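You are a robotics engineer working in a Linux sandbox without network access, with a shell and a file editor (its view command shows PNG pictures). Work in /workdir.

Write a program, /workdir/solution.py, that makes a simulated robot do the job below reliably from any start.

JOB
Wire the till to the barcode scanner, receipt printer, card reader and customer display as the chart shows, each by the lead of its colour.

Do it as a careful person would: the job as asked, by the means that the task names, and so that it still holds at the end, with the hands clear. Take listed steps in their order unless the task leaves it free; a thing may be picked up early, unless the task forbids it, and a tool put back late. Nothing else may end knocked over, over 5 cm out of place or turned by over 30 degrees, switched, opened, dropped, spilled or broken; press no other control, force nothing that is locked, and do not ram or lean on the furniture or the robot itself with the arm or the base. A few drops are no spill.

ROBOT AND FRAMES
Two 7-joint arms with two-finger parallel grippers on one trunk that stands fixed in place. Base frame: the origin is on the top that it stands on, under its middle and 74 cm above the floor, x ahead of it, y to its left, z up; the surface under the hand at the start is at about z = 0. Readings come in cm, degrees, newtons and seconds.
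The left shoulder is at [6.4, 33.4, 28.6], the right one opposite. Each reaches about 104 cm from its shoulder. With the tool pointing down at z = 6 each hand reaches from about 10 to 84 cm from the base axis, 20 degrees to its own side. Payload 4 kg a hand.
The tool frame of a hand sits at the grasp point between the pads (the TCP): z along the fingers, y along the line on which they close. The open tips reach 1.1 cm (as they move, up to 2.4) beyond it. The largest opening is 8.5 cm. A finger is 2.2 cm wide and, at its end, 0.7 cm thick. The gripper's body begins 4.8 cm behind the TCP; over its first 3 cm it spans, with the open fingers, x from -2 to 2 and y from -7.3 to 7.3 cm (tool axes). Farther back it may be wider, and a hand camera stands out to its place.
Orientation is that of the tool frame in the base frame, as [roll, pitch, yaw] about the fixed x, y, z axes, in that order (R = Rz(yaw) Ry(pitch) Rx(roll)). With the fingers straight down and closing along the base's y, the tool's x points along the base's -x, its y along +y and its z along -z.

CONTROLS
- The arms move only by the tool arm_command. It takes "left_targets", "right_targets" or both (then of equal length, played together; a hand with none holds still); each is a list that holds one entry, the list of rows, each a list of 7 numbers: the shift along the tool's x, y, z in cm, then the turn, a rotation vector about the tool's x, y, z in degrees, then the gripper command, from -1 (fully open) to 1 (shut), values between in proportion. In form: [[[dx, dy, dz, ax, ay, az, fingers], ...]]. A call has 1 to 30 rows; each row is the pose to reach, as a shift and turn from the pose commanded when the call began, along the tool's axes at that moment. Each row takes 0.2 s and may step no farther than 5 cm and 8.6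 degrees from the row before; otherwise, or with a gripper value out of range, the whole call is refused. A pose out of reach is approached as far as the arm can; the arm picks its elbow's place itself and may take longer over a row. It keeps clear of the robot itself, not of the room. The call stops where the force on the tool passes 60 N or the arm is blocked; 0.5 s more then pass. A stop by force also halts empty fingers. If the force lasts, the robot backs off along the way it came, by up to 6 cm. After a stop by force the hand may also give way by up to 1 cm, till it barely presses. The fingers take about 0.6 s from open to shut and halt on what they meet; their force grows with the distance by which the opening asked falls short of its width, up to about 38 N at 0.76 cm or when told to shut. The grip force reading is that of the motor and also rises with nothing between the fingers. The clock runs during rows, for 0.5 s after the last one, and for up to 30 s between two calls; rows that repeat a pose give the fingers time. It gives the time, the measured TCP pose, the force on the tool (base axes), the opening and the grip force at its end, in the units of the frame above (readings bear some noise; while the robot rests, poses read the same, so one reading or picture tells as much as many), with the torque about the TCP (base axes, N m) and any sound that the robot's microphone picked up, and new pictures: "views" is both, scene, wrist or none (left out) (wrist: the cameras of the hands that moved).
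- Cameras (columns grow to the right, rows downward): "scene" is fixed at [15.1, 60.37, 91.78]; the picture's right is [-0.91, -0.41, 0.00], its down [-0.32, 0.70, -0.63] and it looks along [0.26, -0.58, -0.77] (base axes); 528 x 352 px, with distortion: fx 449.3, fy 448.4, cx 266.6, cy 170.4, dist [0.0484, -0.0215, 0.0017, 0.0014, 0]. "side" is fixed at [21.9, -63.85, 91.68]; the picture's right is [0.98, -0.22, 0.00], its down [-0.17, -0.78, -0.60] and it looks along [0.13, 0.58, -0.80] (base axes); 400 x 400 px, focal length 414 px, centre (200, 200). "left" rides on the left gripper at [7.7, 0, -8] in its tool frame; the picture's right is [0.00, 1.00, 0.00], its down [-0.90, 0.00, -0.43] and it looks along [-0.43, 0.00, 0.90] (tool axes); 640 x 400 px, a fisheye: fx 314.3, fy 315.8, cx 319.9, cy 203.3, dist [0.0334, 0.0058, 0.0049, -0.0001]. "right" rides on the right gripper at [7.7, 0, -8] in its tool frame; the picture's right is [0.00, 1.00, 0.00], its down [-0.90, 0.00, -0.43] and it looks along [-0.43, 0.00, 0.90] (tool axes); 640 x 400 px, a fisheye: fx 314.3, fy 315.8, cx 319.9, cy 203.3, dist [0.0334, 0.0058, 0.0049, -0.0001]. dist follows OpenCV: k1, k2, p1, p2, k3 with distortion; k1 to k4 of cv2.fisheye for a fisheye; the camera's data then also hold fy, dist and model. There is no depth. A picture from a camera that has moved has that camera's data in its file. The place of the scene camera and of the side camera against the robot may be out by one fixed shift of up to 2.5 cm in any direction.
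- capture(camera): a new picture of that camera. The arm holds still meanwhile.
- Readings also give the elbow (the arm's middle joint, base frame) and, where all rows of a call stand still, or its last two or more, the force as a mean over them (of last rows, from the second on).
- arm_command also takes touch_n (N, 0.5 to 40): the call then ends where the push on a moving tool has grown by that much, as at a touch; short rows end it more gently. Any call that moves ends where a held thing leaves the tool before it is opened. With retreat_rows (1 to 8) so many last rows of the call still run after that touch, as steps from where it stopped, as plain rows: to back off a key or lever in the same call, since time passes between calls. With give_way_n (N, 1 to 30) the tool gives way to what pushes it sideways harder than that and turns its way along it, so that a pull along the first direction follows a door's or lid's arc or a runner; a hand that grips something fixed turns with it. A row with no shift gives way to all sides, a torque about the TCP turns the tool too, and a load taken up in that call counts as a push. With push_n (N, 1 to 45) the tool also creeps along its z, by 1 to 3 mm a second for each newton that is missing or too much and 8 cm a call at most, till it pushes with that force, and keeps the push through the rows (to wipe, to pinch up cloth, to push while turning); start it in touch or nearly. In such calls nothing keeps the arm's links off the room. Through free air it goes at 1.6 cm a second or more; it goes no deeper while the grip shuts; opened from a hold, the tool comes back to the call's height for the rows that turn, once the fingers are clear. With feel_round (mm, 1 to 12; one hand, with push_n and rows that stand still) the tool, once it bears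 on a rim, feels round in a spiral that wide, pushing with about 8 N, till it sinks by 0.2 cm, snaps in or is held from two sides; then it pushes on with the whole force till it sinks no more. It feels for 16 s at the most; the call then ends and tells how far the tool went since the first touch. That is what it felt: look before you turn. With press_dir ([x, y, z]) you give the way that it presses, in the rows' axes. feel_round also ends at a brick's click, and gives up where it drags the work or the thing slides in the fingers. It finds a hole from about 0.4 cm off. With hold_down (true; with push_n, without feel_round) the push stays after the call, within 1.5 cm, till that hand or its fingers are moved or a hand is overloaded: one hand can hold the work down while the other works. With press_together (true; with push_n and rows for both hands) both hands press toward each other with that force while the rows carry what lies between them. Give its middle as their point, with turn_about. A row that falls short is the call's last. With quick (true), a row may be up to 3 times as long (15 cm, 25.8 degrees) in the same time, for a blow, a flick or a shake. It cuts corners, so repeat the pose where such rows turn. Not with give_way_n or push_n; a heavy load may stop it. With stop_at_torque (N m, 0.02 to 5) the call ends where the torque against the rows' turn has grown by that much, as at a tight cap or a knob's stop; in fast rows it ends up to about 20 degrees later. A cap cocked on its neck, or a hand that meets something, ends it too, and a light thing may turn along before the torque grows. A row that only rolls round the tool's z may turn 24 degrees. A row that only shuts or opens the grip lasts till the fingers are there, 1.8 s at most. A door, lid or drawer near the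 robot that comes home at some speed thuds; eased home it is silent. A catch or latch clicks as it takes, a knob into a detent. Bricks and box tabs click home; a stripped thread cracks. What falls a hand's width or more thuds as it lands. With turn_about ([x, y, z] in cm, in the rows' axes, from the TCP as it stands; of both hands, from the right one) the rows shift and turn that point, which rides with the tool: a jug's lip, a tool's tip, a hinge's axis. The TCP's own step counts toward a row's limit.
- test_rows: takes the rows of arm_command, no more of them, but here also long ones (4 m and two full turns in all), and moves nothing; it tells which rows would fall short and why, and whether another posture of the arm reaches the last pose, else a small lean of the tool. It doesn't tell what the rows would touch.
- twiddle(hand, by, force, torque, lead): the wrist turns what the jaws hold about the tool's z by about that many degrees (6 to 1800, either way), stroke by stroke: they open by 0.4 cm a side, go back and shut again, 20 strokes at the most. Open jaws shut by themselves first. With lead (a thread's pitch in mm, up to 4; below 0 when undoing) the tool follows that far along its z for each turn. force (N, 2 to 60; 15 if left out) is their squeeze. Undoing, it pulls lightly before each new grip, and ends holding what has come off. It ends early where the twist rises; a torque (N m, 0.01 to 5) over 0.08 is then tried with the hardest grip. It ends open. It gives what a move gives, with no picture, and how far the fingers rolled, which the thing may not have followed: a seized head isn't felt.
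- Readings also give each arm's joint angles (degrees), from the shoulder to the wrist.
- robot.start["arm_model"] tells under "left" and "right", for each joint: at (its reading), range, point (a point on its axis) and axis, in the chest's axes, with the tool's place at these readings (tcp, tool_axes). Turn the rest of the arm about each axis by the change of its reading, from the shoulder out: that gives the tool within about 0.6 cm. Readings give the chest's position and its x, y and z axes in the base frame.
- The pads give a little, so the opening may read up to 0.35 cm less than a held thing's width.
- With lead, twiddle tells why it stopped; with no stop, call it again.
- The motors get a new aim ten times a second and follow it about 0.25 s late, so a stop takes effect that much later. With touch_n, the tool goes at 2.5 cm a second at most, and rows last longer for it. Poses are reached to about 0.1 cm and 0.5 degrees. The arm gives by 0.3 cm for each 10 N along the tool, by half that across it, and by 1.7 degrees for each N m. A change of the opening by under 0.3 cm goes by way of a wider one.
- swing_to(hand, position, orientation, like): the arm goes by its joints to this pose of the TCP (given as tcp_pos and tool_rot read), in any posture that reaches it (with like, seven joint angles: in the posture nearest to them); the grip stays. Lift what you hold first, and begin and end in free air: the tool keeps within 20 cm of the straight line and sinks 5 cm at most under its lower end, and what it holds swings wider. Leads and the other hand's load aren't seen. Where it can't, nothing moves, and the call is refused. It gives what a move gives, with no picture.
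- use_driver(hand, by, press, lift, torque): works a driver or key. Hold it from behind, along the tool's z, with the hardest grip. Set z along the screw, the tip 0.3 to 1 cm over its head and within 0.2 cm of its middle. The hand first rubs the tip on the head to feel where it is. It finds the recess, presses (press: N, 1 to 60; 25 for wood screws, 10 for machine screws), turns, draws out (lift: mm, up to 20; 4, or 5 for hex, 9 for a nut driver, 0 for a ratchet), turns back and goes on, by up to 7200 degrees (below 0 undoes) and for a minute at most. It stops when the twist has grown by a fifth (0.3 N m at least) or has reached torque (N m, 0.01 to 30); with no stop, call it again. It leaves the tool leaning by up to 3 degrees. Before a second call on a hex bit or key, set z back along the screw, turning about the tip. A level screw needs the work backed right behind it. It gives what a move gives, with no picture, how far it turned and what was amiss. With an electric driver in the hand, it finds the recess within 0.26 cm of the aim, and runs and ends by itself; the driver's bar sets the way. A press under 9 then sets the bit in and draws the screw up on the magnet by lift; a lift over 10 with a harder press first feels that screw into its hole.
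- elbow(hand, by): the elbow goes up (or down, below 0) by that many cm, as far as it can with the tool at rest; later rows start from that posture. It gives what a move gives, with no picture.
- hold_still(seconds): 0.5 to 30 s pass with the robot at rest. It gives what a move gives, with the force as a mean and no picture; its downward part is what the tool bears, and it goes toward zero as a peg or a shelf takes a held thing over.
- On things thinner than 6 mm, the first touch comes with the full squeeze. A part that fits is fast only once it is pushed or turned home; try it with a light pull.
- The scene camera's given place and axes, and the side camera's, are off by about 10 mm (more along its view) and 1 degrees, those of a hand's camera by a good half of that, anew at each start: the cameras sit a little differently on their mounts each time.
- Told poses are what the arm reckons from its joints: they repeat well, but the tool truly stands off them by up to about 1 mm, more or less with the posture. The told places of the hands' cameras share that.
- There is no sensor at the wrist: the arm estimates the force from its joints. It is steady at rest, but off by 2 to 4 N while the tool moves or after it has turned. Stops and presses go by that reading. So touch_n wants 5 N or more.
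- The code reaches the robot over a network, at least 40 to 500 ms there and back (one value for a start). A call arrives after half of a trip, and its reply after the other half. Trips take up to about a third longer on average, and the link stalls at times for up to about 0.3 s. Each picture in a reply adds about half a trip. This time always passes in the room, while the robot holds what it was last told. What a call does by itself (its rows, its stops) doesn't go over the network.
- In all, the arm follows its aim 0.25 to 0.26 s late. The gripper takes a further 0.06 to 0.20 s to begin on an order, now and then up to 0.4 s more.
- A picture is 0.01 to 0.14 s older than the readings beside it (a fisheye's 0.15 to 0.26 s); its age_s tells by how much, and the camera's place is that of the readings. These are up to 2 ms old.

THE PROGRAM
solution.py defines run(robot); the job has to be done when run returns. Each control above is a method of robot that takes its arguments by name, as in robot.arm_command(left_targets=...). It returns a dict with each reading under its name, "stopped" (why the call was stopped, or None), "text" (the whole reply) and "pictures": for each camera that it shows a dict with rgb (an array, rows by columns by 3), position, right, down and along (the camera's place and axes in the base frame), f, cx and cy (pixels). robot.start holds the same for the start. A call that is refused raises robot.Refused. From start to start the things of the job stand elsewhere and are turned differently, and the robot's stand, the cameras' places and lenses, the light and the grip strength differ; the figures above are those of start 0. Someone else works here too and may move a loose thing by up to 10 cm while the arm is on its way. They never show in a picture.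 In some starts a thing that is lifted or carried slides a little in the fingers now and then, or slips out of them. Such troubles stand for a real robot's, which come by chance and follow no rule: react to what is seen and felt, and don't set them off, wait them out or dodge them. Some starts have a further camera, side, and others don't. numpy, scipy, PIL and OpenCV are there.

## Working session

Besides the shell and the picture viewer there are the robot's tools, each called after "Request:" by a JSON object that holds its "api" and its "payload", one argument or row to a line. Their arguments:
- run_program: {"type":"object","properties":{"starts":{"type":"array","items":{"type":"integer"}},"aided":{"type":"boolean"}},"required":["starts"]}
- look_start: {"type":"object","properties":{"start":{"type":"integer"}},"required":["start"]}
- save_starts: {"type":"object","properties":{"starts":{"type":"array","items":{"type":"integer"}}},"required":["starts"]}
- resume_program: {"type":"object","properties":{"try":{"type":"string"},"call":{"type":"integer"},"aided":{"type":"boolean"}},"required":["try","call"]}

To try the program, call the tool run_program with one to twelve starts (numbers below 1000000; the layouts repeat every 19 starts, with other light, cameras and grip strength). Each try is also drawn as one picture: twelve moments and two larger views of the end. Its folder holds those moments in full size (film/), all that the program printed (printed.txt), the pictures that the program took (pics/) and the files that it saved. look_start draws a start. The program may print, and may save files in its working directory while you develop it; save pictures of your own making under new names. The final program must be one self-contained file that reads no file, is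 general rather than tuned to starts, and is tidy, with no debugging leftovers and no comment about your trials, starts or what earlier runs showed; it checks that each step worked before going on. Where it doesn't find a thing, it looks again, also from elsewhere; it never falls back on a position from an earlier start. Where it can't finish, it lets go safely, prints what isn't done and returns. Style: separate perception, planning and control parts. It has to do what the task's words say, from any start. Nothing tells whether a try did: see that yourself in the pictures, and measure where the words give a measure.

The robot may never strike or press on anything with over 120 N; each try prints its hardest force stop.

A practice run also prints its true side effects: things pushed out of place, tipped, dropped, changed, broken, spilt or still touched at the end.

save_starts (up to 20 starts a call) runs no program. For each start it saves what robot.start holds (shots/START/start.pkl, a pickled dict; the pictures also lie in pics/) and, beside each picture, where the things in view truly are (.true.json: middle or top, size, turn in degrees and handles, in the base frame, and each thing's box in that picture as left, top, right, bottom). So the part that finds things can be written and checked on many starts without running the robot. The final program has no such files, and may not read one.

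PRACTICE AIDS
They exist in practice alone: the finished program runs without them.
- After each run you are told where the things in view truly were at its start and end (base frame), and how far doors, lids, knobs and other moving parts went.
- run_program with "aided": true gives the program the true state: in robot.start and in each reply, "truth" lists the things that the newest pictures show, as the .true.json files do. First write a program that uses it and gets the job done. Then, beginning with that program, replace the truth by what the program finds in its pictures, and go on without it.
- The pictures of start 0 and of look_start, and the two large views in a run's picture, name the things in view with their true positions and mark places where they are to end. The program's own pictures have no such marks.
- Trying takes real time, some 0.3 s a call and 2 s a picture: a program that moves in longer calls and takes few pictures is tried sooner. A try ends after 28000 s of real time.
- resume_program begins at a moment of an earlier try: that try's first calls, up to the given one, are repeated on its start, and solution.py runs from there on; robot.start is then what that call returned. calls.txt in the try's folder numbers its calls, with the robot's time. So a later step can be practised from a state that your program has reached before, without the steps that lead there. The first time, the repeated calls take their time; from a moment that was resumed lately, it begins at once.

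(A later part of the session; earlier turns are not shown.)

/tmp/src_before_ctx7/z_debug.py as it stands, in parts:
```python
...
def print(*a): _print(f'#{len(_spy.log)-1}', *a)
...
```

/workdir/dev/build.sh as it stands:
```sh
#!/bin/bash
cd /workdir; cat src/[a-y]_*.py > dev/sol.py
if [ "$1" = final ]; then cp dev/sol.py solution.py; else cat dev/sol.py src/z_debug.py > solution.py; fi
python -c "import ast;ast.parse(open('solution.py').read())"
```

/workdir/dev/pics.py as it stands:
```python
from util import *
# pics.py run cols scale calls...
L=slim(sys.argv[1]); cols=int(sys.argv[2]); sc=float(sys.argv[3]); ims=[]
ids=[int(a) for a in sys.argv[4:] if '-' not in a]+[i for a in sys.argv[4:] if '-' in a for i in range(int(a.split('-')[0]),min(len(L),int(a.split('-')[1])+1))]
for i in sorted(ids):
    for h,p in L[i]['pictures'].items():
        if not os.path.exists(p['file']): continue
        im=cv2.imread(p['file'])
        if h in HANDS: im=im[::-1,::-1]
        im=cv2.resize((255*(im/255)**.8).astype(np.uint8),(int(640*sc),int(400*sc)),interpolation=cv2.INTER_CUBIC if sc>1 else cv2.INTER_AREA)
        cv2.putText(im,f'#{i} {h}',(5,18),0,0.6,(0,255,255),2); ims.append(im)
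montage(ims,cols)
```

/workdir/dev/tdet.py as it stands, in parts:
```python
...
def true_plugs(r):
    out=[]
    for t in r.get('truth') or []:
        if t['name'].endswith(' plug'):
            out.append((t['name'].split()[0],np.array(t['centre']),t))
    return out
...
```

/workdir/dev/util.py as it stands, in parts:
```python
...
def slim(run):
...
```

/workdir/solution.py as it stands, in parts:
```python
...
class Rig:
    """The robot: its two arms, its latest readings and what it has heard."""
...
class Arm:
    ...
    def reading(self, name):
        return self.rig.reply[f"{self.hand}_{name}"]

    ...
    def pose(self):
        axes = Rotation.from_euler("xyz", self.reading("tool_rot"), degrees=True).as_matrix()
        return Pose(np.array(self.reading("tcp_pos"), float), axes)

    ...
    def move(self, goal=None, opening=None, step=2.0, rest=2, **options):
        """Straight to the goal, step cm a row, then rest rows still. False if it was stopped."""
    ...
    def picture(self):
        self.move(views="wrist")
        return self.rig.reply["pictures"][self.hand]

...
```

View /workdir/runs/015_start49/film.png

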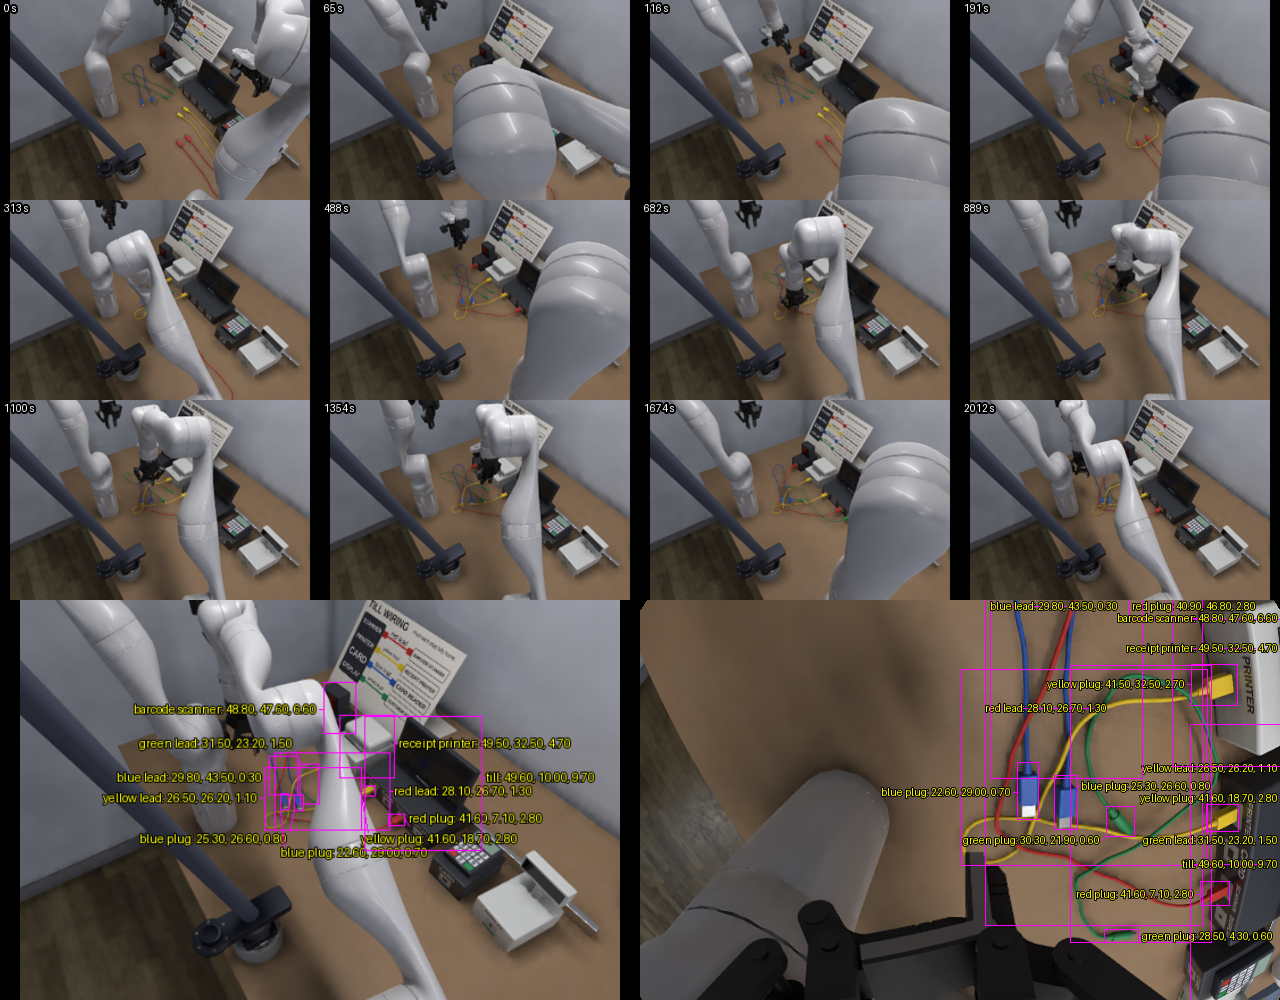

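```bash
cd /workdir; python - <<'EOF'
import sys; sys.path.insert(0,'dev')
from util import *
from tdet import true_plugs
L=slim('15s49')
for i in range(100,112):
    r=L[i]; n,kw=r['call']; rows=kw.get('right_targets',[[[]]])[0]
    print(i,n,len(rows),np.round(rows[-1],2).tolist(),{k:v for k,v in kw.items() if k in('touch_n',)},r['time'],r['right_tcp_pos'],r['right_tool_rot'],r['right_contact_force'],r['right_width'],r['right_finger_force'],r['right_joint angles'])
    if r['pictures']: print('     ',[(c,p.tolist(),t['yaw'],t['tilt']) for c,p,t in true_plugs(r) if c=='blue'])
print(L[105]['text'][:900])
EOF
python dev/pics.py 15s49 2 1.4 98-113
```

```text
100 arm_command 2 [0.0, 0.0, 0.0, 0.0, 0.0, 0.0, -1.0] {} 278.8 [26.53, 22.72, 18.0] [179.9, 0.2, 80.4] [-1.2, -0.2, -0.7] 8.51 0.1 [63.8, 45.5, -12.8, 62.7, 9.6, 72.9, 4.7]
      [('blue', [27.3, 26.4, 0.7], 169.0, 90), ('blue', [22.1, 28.0, 0.7], 163.0, 90)]
101 arm_command 8 [4.24, 0.27, 9.49, 0.1, 0.2, 0.27, 0.45] {} 283.0 [27.53, 26.9, 8.52] [-179.7, -0.2, 80.0] [-1.9, 0.4, -0.7] 2.36 0.0 [65.1, 56.7, -11.8, 57.6, 10.4, 66.5, 4.2]
102 arm_command 2 [0.0, 0.0, 0.0, 0.0, 0.0, 0.0, 0.45] {} 284.4 [27.53, 26.88, 8.53] [-179.7, -0.2, 80.0] [-2.2, 0.4, -1.2] 2.36 0.1 [65.1, 56.6, -11.8, 57.6, 10.4, 66.5, 4.2]
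      [('blue', [27.3, 26.4, 0.7], 169.0, 90), ('blue', [22.1, 28.0, 0.7], 163.0, 90)]
103 arm_command 3 [-0.08, 0.05, 2.38, -0.3, -0.2, 0.2, 0.45] {} 286.4 [27.58, 26.77, 6.12] [179.8, 0.1, 80.0] [-1.2, 0.3, -1.0] 2.36 0.1 [65.4, 58.2, -11.3, 58.9, 10.9, 63.8, 3.8]
104 arm_command 9 [0.04, -0.04, 3.27, 0.2, 0.1, 0.2, 0.45] {'touch_n': 10.0} 289.3 [27.6, 26.81, 2.93] [179.8, 0.0, 79.5] [0.3, 1.4, 2.3] 2.36 0.0 [65.5, 60.6, -10.9, 59.9, 11.2, 60.3, 3.0]
105 arm_command 1 [0.0, 0.0, 0.0, 0.0, 0.0, 0.0, 1.0] {} 290.8 [21.4, 4.6, 24.86] [161.2, 40.0, 65.4] [7.3, 12.8, -15.6] 1.56 0.1 [75.2, 47.0, -2.4, 61.5, 13.7, 113.4, -4.7]
106 arm_command 2 [-0.77, 0.3, -0.87, 0.0, 0.0, 0.0, 1.0] {} 293.3 [20.61, 1.26, 40.38] [161.6, 25.1, 64.1] [0.8, 0.3, 0.9] 1.56 19.1 [85.3, 27.8, 15.3, 60.6, 9.9, 118.6, 1.0]
107 arm_command 2 [0.0, 0.0, 0.0, 0.0, 0.0, 0.0, 1.0] {} 294.7 [20.61, 1.26, 40.37] [161.6, 25.1, 64.1] [0.8, 0.7, 0.9] 1.56 19.3 [85.3, 27.8, 15.3, 60.6, 9.9, 118.6, 1.0]
      [('blue', [27.0, 25.9, 0.8], 138.0, 90), ('blue', [22.2, 28.1, 0.7], 155.0, 90)]
108 arm_command 30 [15.98, -10.77, 32.37, 0.0, 0.0, 0.0, 1.0] {'touch_n': 8.0} 313.1 [20.48, 0.87, 2.82] [161.7, 25.6, 64.1] [-0.2, -0.4, 1.0] 1.6 19.2 [88.1, 51.9, 18.0, 94.3, 0.1, 63.2, -5.0]
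109 arm_command 1 [0.0, 0.0, 0.0, 0.0, 0.0, 0.0, 0.34] {} 319.1 [20.48, 0.87, 2.82] [161.7, 25.6, 64.1] [-0.3, -0.2, 0.8] 1.6 0.2 [88.1, 51.9, 18.0, 94.3, 0.1, 63.2, -5.0]
110 arm_command 4 [-6.56, 4.3, -13.0, 0.0, 0.0, 0.0, 0.34] {} 321.0 [20.46, 0.97, 18.02] [161.7, 25.5, 64.2] [1.6, -0.2, -1.8] 1.6 0.0 [89.5, 37.2, 20.2, 88.7, 3.5, 82.9, -3.2]
111 swing_to 1 [] {} 325.3 [35.95, 20.44, 18.01] [-180.0, 0.2, 111.3] [-0.9, 0.0, -2.1] 1.56 0.1 [57.7, 47.7, -6.9, 57.3, 5.4, 75.3, 47.5]
time: 290.8
left_tcp_pos: [24.18, 57.94, 30.04]
left_tool_rot: [179.9, -0.2, -45.0]
left_contact_force: [1.2, 1.2, -1.7]
left_mean force: [0.79, 0.55, -0.79]
left_moment: [-0.55, -0.09, 0.29]
left_width: 2.89
left_finger_force: 0.1
left_joint angles: [-121.7, 9.6, -75.8, 105.0, 9.6, 72.9, 88.2]
left_elbow: [1.78, 37.9, 70.21]
right_tcp_pos: [21.4, 4.6, 24.86]
right_tool_rot: [161.2, 40.0, 65.4]
right_contact_force: [7.3, 12.8, -15.6]
right_mean force: [1.18, 2.6, -2.97]
right_moment: [-2.13, 0.28, -0.41]
right_width: 1.56
right_finger_force: 0.1
right_joint angles: [75.2, 47.0, -2.4, 61.5, 13.7, 113.4, -4.7]
right_elbow: [14.4, -3.41, 57.3]
right joints allow a turn about the tool's z of: [0.0, 0.0]
the left upper arm leant on something, up to 172 N
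chest position: [0.03, 0.01, 28.56]
chest axes: [[1.0, 0.0, -0.0003], [0.0, 1.0, -0.0003], [0.0003, 0.0003, 1.0]]
stops so far: 1, the harde
```

View /tmp/a.png

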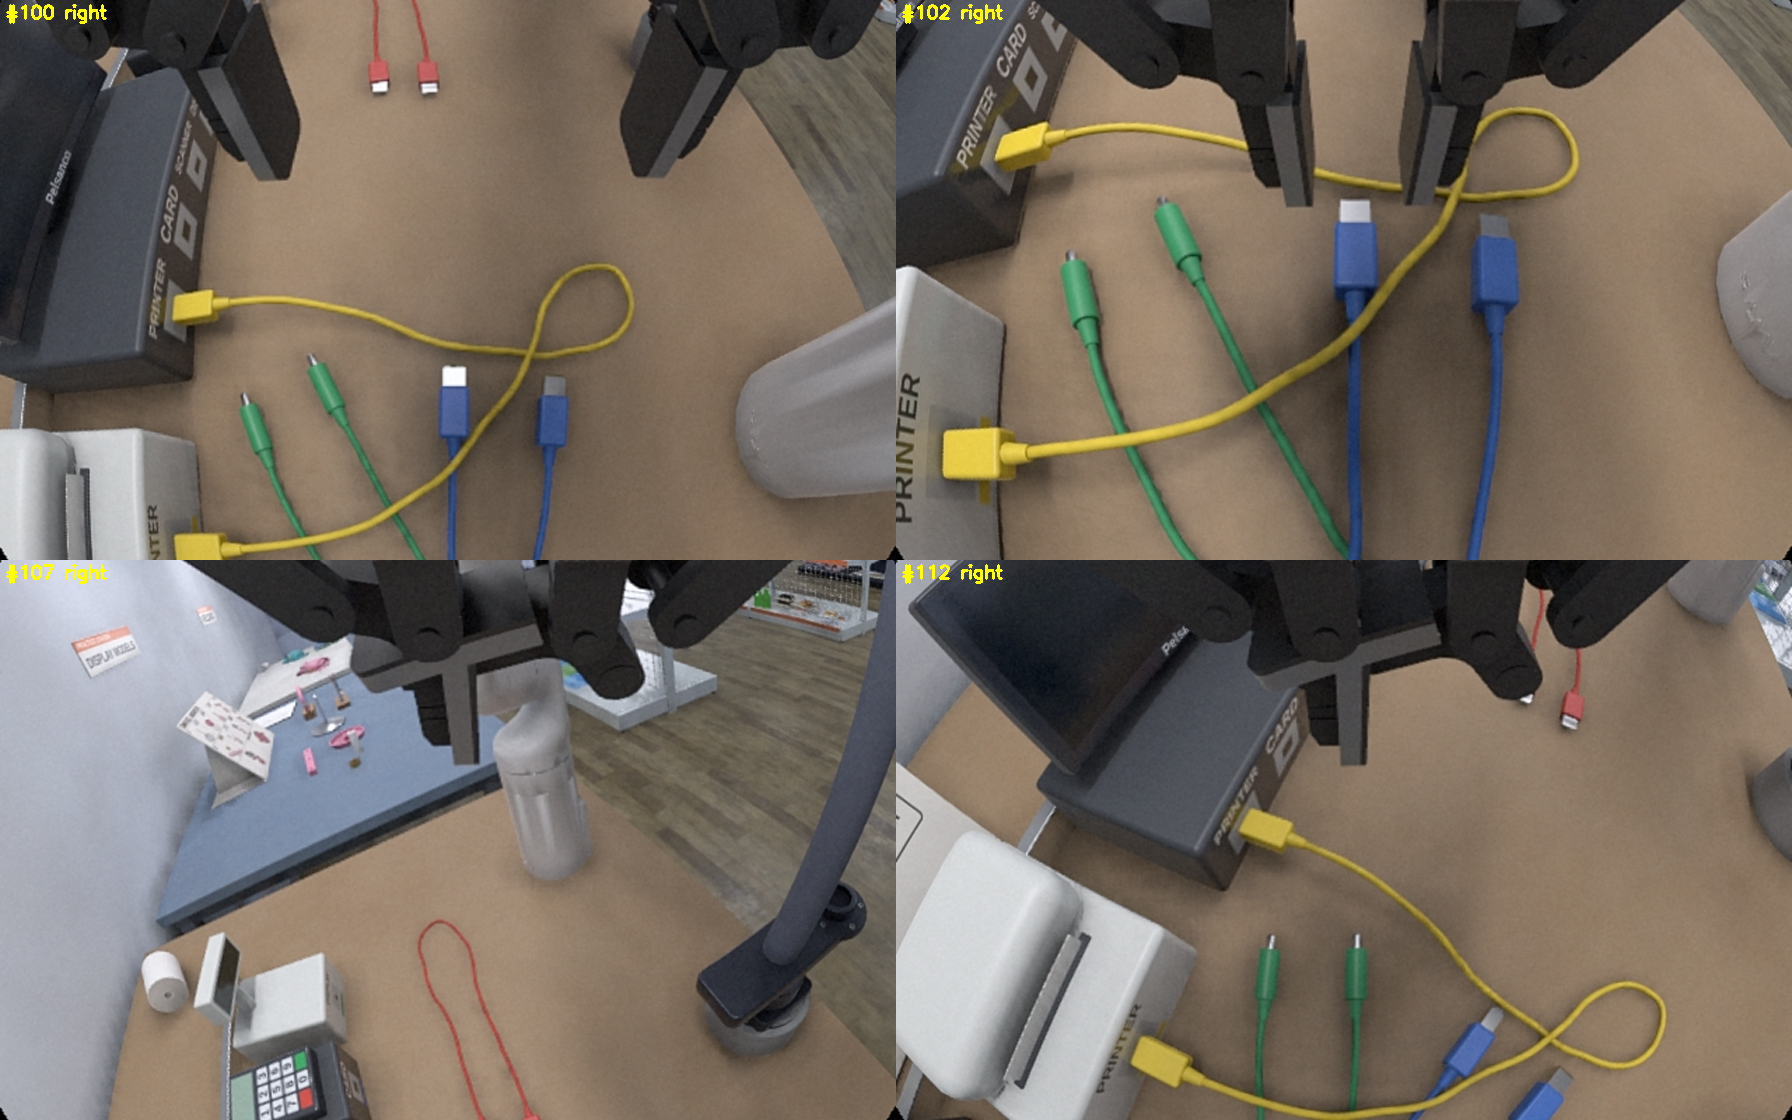

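```bash
cd /workdir; dev/build.sh; cat > /tmp/exp.py <<'EOF'

def _run(robot):
    rig = Rig(robot); arm = rig.arms["right"]; arm.asked_opening = 2.35
    def show(tag): print(tag, rig.reply["time"], arm.pose.p, arm.reading("contact_force"), arm.opening, arm.reading("finger_force"), [(t["centre"], t["yaw"]) for t in rig.reply.get("truth") or [] if t["name"] == "blue plug"][:1])
    arm.picture(); show("before")
    arm.move(opening=0.0, rest=1); show("shut")
    arm.picture(); show("after")
EOF
cat /tmp/exp.py >> solution.py
```

```text
(no output)
```

Request:
{"api": "resume_program", "payload": {
  "try": "015_start49",
  "call": 104,
  "aided": true
}}

```text
start 49: the program ran to its end; ended at 294 s after 3 calls; force stops 0; side effects: blue lead a is still touched; yellow lead is still touched; picture: runs/016_start49/film.png
truly, at the start (base frame, cm): red lead middle [26.0, -18.5, 0.3]; red plug middle [28.7, -1.9, 0.6], turned -1.0 degrees; red plug middle [23.9, -1.8, 0.6], turned -1.0 degrees; yellow lead middle [36.6, -5.1, 0.3]; yellow plug middle [37.9, 12.0, 0.6], turned 16.0 degrees; yellow plug middle [33.3, 10.7, 0.6], turned 16.0 degrees; blue lead middle [29.6, 43.3, 0.5]; blue plug middle [27.3, 26.4, 0.7], turned 169.0 degrees; blue plug middle [22.1, 28.0, 0.7], turned 163.0 degrees; green lead middle [29.9, 40.3, 0.3]; green plug middle [38.8, 26.0, 0.6], turned -162.0 degrees; green plug middle [34.3, 24.1, 0.6], turned -159.0 degrees; barcode scanner middle [47.0, 47.4, 6.6], turned -85.0 degrees; wiring chart middle [70.8, 46.8, 13.3], turned -91.0 degrees; card reader middle [46.1, -11.2, 4.0], turned -88.0 degrees; receipt printer middle [49.5, 32.5, 4.7], turned -90.0 degrees
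truly, at the end (base frame, cm): red lead middle [26.0, -18.0, 0.3]; red plug middle [28.7, -1.9, 0.6], turned -1.0 degrees; red plug middle [24.5, -0.8, 0.6], turned -5.0 degrees; yellow lead middle [26.4, 24.5, 1.0]; yellow plug middle [41.6, 32.5, 2.8], turned -90.0 degrees; yellow plug middle [41.6, 18.8, 2.8], turned -90.0 degrees; blue lead middle [29.6, 43.2, 0.5]; blue plug middle [27.4, 26.2, 0.9], turned 170.0 degrees; blue plug middle [22.1, 28.0, 0.7], turned 163.0 degrees; green lead middle [29.9, 40.3, 0.3]; green plug middle [38.8, 26.0, 0.6], turned -162.0 degrees; green plug middle [34.3, 24.1, 0.6], turned -159.0 degrees; receipt printer middle [49.5, 32.5, 4.7], turned -90.0 degrees; till middle [49.5, 10.0, 9.7], turned -90.0 degrees; barcode scanner middle [47.0, 47.4, 6.6], turned -85.0 degrees; card reader middle [46.1, -11.2, 4.0], turned -88.0 degrees
#1 before 290.6 [27.59 26.82  2.93] [0.7, 1.2, 2.2] 2.36 0.1 [([27.4, 26.3, 0.9], 168.0)]
#2 shut 292.3 [27.59 26.84  2.88] [0.8, 1.7, 2.9] 1.6 38.9 [([27.4, 26.2, 0.9], 170.0)]
#3 after 293.7 [27.59 26.83  2.88] [0.6, 1.6, 3.2] 1.6 39.2 [([27.4, 26.2, 0.9], 170.0)]
wall 21 cpu 1 sim 293.7 calls 4 pics 2
```

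```bash
cd /workdir; ls runs/016_start49/pics; python - <<'EOF'
import cv2,glob,numpy as np
fs=[f for f in sorted(glob.glob('runs/016_start49/pics/*right.png'))][-2:]
ims=[cv2.resize(cv2.imread(f)[::-1,::-1][0:260,170:470],None,fx=3,fy=3,interpolation=cv2.INTER_CUBIC) for f in fs]
cv2.imwrite('/tmp/a.png',np.hstack(ims))
EOF
```

```text
136_right.json
136_right.png
139_right.json
139_right.png
```

View /tmp/a.png

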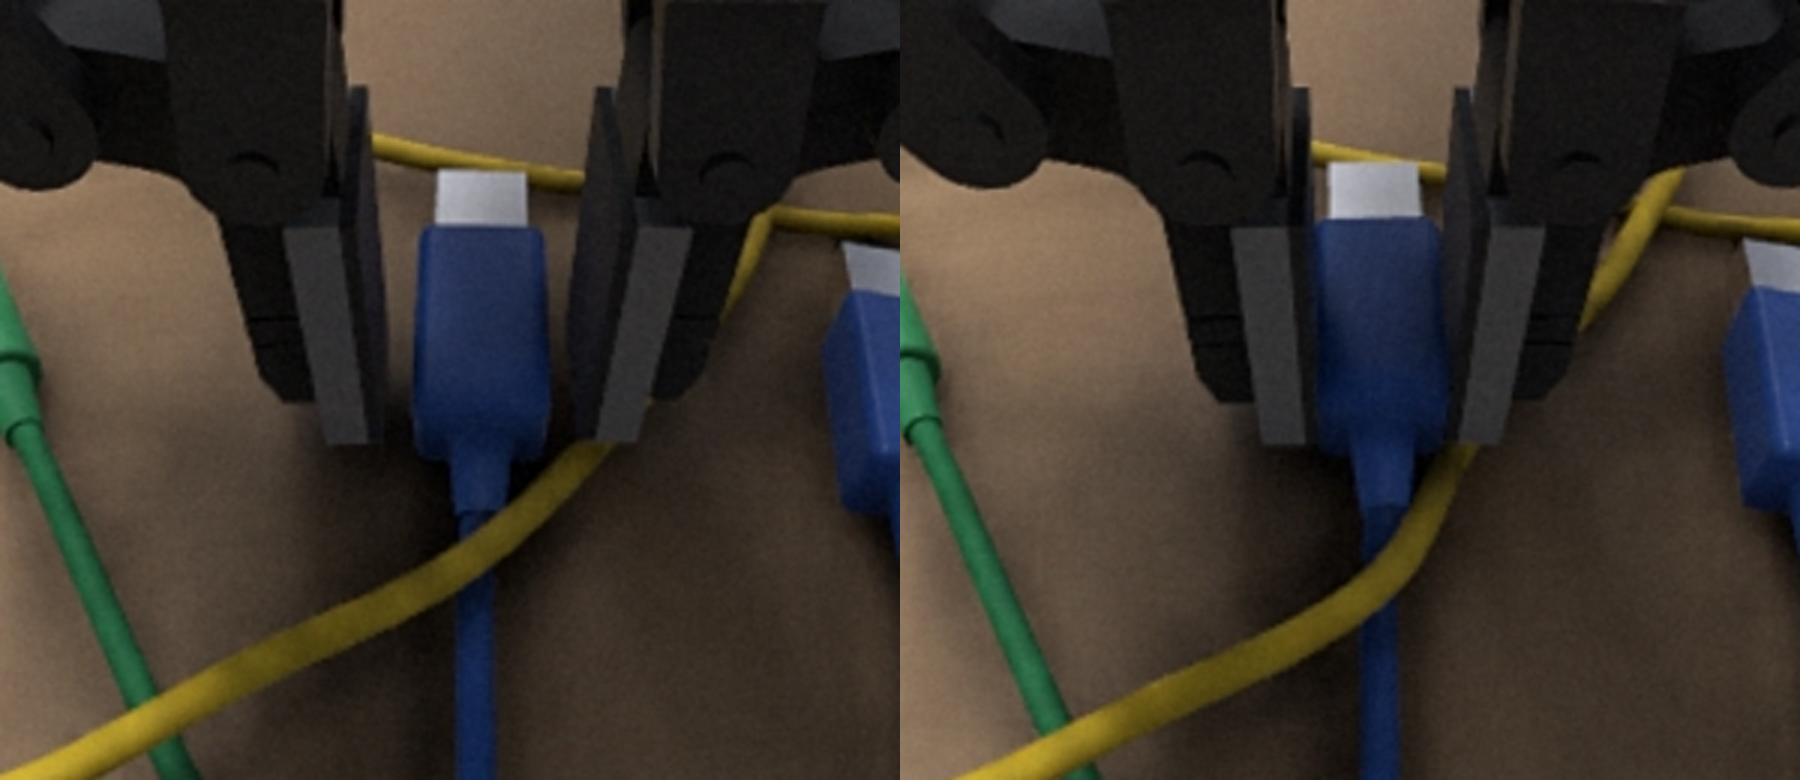

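```bash
cd /workdir; ls; ls dev src; wc -l src/*.py; cat dev/build.sh; ls runs | tail -30
```

```text
dev
mont.py
pics
runs
shots
solution.py
src
start0
truth.py
dev:
ba.py
ba2.py
build.sh
cam.py
col.py
crop.py
dist.py
face.py
fing.py
fing2.py
fitshape.py
fk.py
held.py
hub.py
inhand.py
kin.py
l.py
lib0.py
moved.py
pics.py
q1.py
q2.py
q3.py
q4.py
q5.py
q6.py
q7.py
q8.py
q9.py
rect.py
resume.py
rolls.py
show.py
sol.py
t1.py
t214.py
t25.py
t65.py
t65b.py
tb.py
tcal.py
tcal2.py
tcol.py
tcrowd.py
tdet.py
thand.py
tilts.py
times.py
tk.py
tk2.py
tlabel.py
tlabel2.py
tmarks.py
tover.py
tpair.py
tplan.py
tplug.py
tprof.py
track.py
troll.py
tseat.py
tslip.py
tslip2.py
tsock.py
tspots.py
tstripe.py
tstripe2.py
tsurvey.py
ttug.py
util.py

src:
a_head.py
b_view.py
c_sockets.py
d_plugs.py
e_bench.py
f_kinematics.py
g_grasps.py
h_arms.py
i_job.py
z_debug.py
   138 src/a_head.py
   230 src/b_view.py
   211 src/c_sockets.py
   310 src/d_plugs.py
   208 src/e_bench.py
   121 src/f_kinematics.py
   397 src/g_grasps.py
   170 src/h_arms.py
   451 src/i_job.py
    43 src/z_debug.py
  2279 total
#!/bin/bash
cd /workdir; cat src/[a-y]_*.py > dev/sol.py
if [ "$1" = final ]; then cp dev/sol.py solution.py; else cat dev/sol.py src/z_debug.py > solution.py; fi
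python -c "import ast;ast.parse(open('solution.py').read())"
009_start30
010_start26
011_start26
012_start31
012_start32
012_start33
012_start34
012_start35
012_start36
012_start37
012_start38
012_start39
012_start40
012_start42
012_start44
013_start32
014_start0
015_start41
015_start43
015_start45
015_start46
015_start47
015_start48
015_start49
015_start51
015_start52
015_start56
015_start70
015_start75
016_start49
```

```bash
cd /workdir; cat src/a_head.py src/h_arms.py
```

```text
"""Wire a till to its four devices with the coloured leads that lie in front of them.

Lengths are in cm, angles in degrees, forces in N. A heading is a direction on the desk,
counted from the base's x toward its y.
"""
from collections import Counter
from contextlib import suppress
from dataclasses import dataclass, field, replace
from functools import cache, cached_property, reduce
from itertools import combinations, islice, permutations, product

import cv2
import numpy as np
from scipy import ndimage
from scipy.optimize import least_squares
from scipy.spatial.transform import Rotation
from scipy.special import ndtr

HANDS = ("left", "right")
TILL, DEVICE = "till", "device"     # the two ends of a lead
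UP = np.array([0.0, 0.0, 1.0])


# ======================================================================================
# Geometry and the parts' dimensions
# ======================================================================================

@dataclass(frozen=True)
class Shape:
    """A type of plug and its hole. The plug's origin is the middle of its body, x toward the tip."""
    length: float
    width: float
    height: float
    tip: float
    hole: tuple
    round: bool = False


FLAT = Shape(2.6, 1.7, 1.1, 1.0, (1.33, 0.58))
BLOCK = Shape(2.6, 1.6, 1.4, 1.4, (1.32, 0.92))
BARREL = Shape(2.6, 1.2, 1.2, 1.1, (0.68, 0.68), round=True)
SHAPES = {"red": FLAT, "yellow": FLAT, "blue": BLOCK, "green": BARREL}
COLOURS = tuple(SHAPES)
BOOT = (1.1, 0.42, 0.26)        # strain relief: length, radius at the body and at the cable
CABLE_RADIUS = 0.2
LEAD_REACH = 45.0               # how far apart the two plugs of a lead may be taken
SOCKET_HEIGHT = 2.8
PLATE = (3.22, 2.49)
STRIPE = (3.4, 0.62, -1.78)     # a device's colour stripe: width, height, middle under the hole
FRONT_HEIGHT, DEPTH = 6.1, 14.0
# What stands round a socket: its width, and the setback and height of its tall part.
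TILL_OUTLINE = (7.8, 6.5, 19.5)
DEVICE_OUTLINES = {"red": (8.5, 3.0, 13.2), "yellow": (12.5, 2.5, 9.5),
                   "blue": (9.5, 1.5, 8.1), "green": (10.5, 3.0, 14.6)}
PAD_HALF = 1.1


def wrap(angle):
    return (np.asarray(angle, float) + 180.0) % 360.0 - 180.0


def ahead(heading):
    return np.array([np.cos(np.radians(heading)), np.sin(np.radians(heading)), 0.0])


def leftward(heading):
    return ahead(heading + 90.0)


def turn(rotvec):
    return Rotation.from_rotvec(rotvec, degrees=True).as_matrix()


def grid(*axes):
    return np.stack(np.meshgrid(*axes, indexing="ij"), -1).reshape(-1, len(axes))


@dataclass(frozen=True)
class Pose:
    """A frame: its origin p and its axes as the columns of R."""
    p: np.ndarray
    R: np.ndarray

    def __matmul__(self, other):
        return Pose(self.p + self.R @ other.p, self.R @ other.R)

    def inverse(self):
        return Pose(-self.R.T @ self.p, self.R.T)

    def carry(self, points):
        return np.asarray(points) @ self.R.T + self.p

    def local(self, points):
        return (np.asarray(points) - self.p) @ self.R

    def shifted(self, by):
        return Pose(self.p + by, self.R)

    def nudged(self, step):
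        """Moved by a shift and a rotation vector, both in the frame's own axes."""
        return self @ Pose(np.asarray(step[:3], float), turn(step[3:]))

    def step_to(self, other):
        d = self.inverse() @ other
        return np.r_[d.p, Rotation.from_matrix(d.R).as_rotvec(degrees=True)]

    @property
    def heading(self):
        return float(np.degrees(np.arctan2(self.R[1, 0], self.R[0, 0])))


def level_pose(p, heading):
    return Pose(np.asarray(p, float), turn([0.0, 0.0, heading]))


def at_height(pose, z):
    return pose.shifted((z - pose.p[2]) * UP)


def tool_pose(p, heading, lean=0.0):
    """Fingers down (leant forward by lean), with the camera behind them looking along heading."""
    return Pose(np.asarray(p, float), turn([0.0, 0.0, heading]) @ turn([0.0, 180.0 - lean, 0.0]))


def backed(tool, by):
    """The tool drawn back along its fingers."""
    return tool.shifted(-by * tool.R[:, 2])


def tool_heading(pose):
    return float(wrap(pose.heading + 180.0))


def finger_reach(opening):
    """How far the finger tips stand beyond the TCP; they swing on links."""
    link = 5.715
    return 2.35 - link + np.sqrt(link ** 2 - (opening / 2 - 0.6) ** 2)


# ======================================================================================
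# Control: the arms
# ======================================================================================

WIDE_OPEN = 8.54


class Setback(Exception):
    """A step that didn't work out; the job goes on from a fresh look."""


class Rig:
    """The robot: its two arms, its latest readings and what it has heard."""

    def __init__(self, robot):
        self.robot, self.reply, self.sounds = robot, robot.start, []
        self.arms = {hand: Arm(self, hand) for hand in HANDS}

    def call(self, control, **arguments):
        """Runs a control; True if it ran to its end."""
        try:
            self.reply = getattr(self.robot, control)(**arguments)
        except self.robot.Refused as refusal:
            raise Setback(f"{control} was refused: {refusal}") from None
        self.sounds.append(str(self.reply.get("heard") or ""))
        return not self.reply["stopped"]

    @property
    def joints(self):
        return {hand: arm.joints for hand, arm in self.arms.items()}

    def take(self, task):
        """The assigned arm, brought to the start of its route, with the other one out of the way."""
        arm, idle = self.arms[task.hand], self.arms[other_hand(task.hand)]
        if min(SIDE[task.hand] * (pose.p[1] - idle.pose.p[1]) for pose in [arm.pose, *task.route]) < 32.0:
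            idle.park()
        arm.travel(task.route[0], task.joints)
        return arm

    def look_from(self, *poses):
        """A view from the first of the poses that a hand can get to; None if there is no such pose."""
        routes = ([at_height(pose, max(pose.p[2], TRAVEL_HEIGHT)), pose] for pose in poses)
        for task in filter(None, (assign(route, self.joints) for route in routes)):
            with suppress(Setback):
                arm = self.take(task)
                if task.route[1].p[2] < TRAVEL_HEIGHT:
                    arm.reach(task.route[1], rest=0)
                return arm.look()
        return None


class Arm:
    def __init__(self, rig, hand):
        self.rig, self.hand = rig, hand
        self.asked_opening = WIDE_OPEN
        self.camera = None

    def reading(self, name):
        return self.rig.reply[f"{self.hand}_{name}"]

    @property
    def pose(self):
        axes = Rotation.from_euler("xyz", self.reading("tool_rot"), degrees=True).as_matrix()
        return Pose(np.array(self.reading("tcp_pos"), float), axes)

    @property
    def joints(self):
        return np.array(self.reading("joint angles"), float)

    @property
    def opening(self):
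        return self.reading("width")

    def move(self, goal=None, opening=None, step=2.0, rest=2, **options):
        """Straight to the goal, step cm a row, then rest rows still. False if it was stopped."""
        if opening is not None:
            self.asked_opening = opening
        fingers = float(np.clip(1.0 - 2.0 * self.asked_opening / WIDE_OPEN, -1.0, 1.0))
        way = np.zeros(6) if goal is None else self.pose.step_to(goal)
        count = max(np.linalg.norm(way[:3]) / step, np.linalg.norm(way[3:]) / 6.0, goal is not None)
        count = int(min(np.ceil(count), 30 - rest))
        shares = [k / count for k in range(1, count + 1)] + [1.0] * rest
        rows = [[*map(float, way * share), fingers] for share in shares]
        return self.rig.call("arm_command", **{f"{self.hand}_targets": [rows], "views": "none", **options})

    def reach(self, goal, **options):
        """A move that has to arrive."""
        if not self.move(goal, **options) or np.linalg.norm(self.pose.p - goal.p) > 1.0:
            raise Setback(f"the {self.hand} hand was held up on its way")

    def swing_to(self, pose, joints):
        """Into a posture by the joints. False if the robot finds no way there."""
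        angles = Rotation.from_matrix(pose.R).as_euler("xyz", degrees=True)
        try:
            arrived = self.rig.call("swing_to", hand=self.hand, position=pose.p.tolist(),
                                    orientation=angles.tolist(), like=joints.tolist())
        except Setback as why:
            print("  swing refused", why, self.hand, self.pose.p.round(), self.joints.round(), pose.p.round(), joints.round())
            return False
        if not arrived:
            raise Setback(f"the {self.hand} arm was stopped: {self.rig.reply['stopped']}")
        return True

    def swing(self, poses, chain):
        """Along planned postures, in as few swings as keep the tool near its way; straight where it can't swing."""
        for pose, joints, following in zip(poses, chain, [*chain[1:], None]):
            if following is None or np.abs(following - self.joints)[:6].max() > 45.0:
                if not self.swing_to(pose, joints):
                    self.reach(pose, step=3.0, rest=0)

    def carry(self, goals, then):
        """Takes what the hand holds to the first goal from which it can go on to then."""
        for goal in goals:
            route = line(self.pose, goal) + [goal]
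            chain, cost = plan_postures(self.hand, route + line(goal, then), start=self.joints)
            if np.isfinite(cost):
                return self.swing(route, chain[:len(route)])
        self.reach(goals[0], step=3.0)

    def close_on(self, tool, opening):
        """Comes down round what lies at the tool's pose, and shuts the fingers on it."""
        self.reach(backed(tool, APPROACH), opening=opening, step=3.0)
        self.move(tool, step=0.5, touch_n=10.0)
        if tool.local(self.pose.p)[2] < -0.45:
            raise Setback(f"the {self.hand} fingers came down on something")
        self.move(opening=0.0, rest=1)

    def holds(self, width):
        return abs(self.opening - width) < 0.14

    def release(self):
        self.move(opening=self.opening + 1.2, rest=1)

    def rise(self, z=TRAVEL_HEIGHT):
        if self.pose.p[2] < z - 1.0:
            self.move(at_height(self.pose, z), step=4.0, rest=0)

    def travel(self, goal, joints=None):
        """Takes the empty hand to a goal at travel height or above; it changes posture at a hub."""
        self.rise()
        route = line(self.pose, goal) + [goal] * 2
        chain, cost = plan_postures(self.hand, route, start=self.joints, end=joints, spin=True)
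        if np.isfinite(cost):
            return self.swing(route, chain)
        for hub in hub_poses(self.hand):
            route = through(hub, goal)
            chain, cost = plan_postures(self.hand, route, near=self.joints, end=joints, spin=True)
            if np.isfinite(cost):
                self.rise(hub.p[2] - 6.0)
                lean = Rotation.align_vectors(hub.R[:, 2], self.pose.R[:, 2])[0].as_matrix()
                self.move(Pose(hub.p, lean @ self.pose.R), step=4.0, rest=0)
                if self.swing_to(hub, chain[0]):
                    return self.swing(route, chain)
        raise Setback(f"the {self.hand} hand can't get to {goal.p.round()}")

    def park(self):
        """Out to its own side, turned whichever way is least trouble."""
        spot = on_side(self.hand, PARK)
        if np.linalg.norm(self.pose.p - spot) > 3.0:
            self.rise()
            goals = [tool_pose(spot, heading) for heading in range(0, 360, 45)]
            self.travel(min(goals, key=lambda g: plan_postures(self.hand, line(self.pose, g), start=self.joints)[1]))

    def picture(self):
        self.move(views="wrist")
        return self.rig.reply["pictures"][self.hand]

    def look(self):
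        return View(self.picture(), self.camera, self.opening)
```

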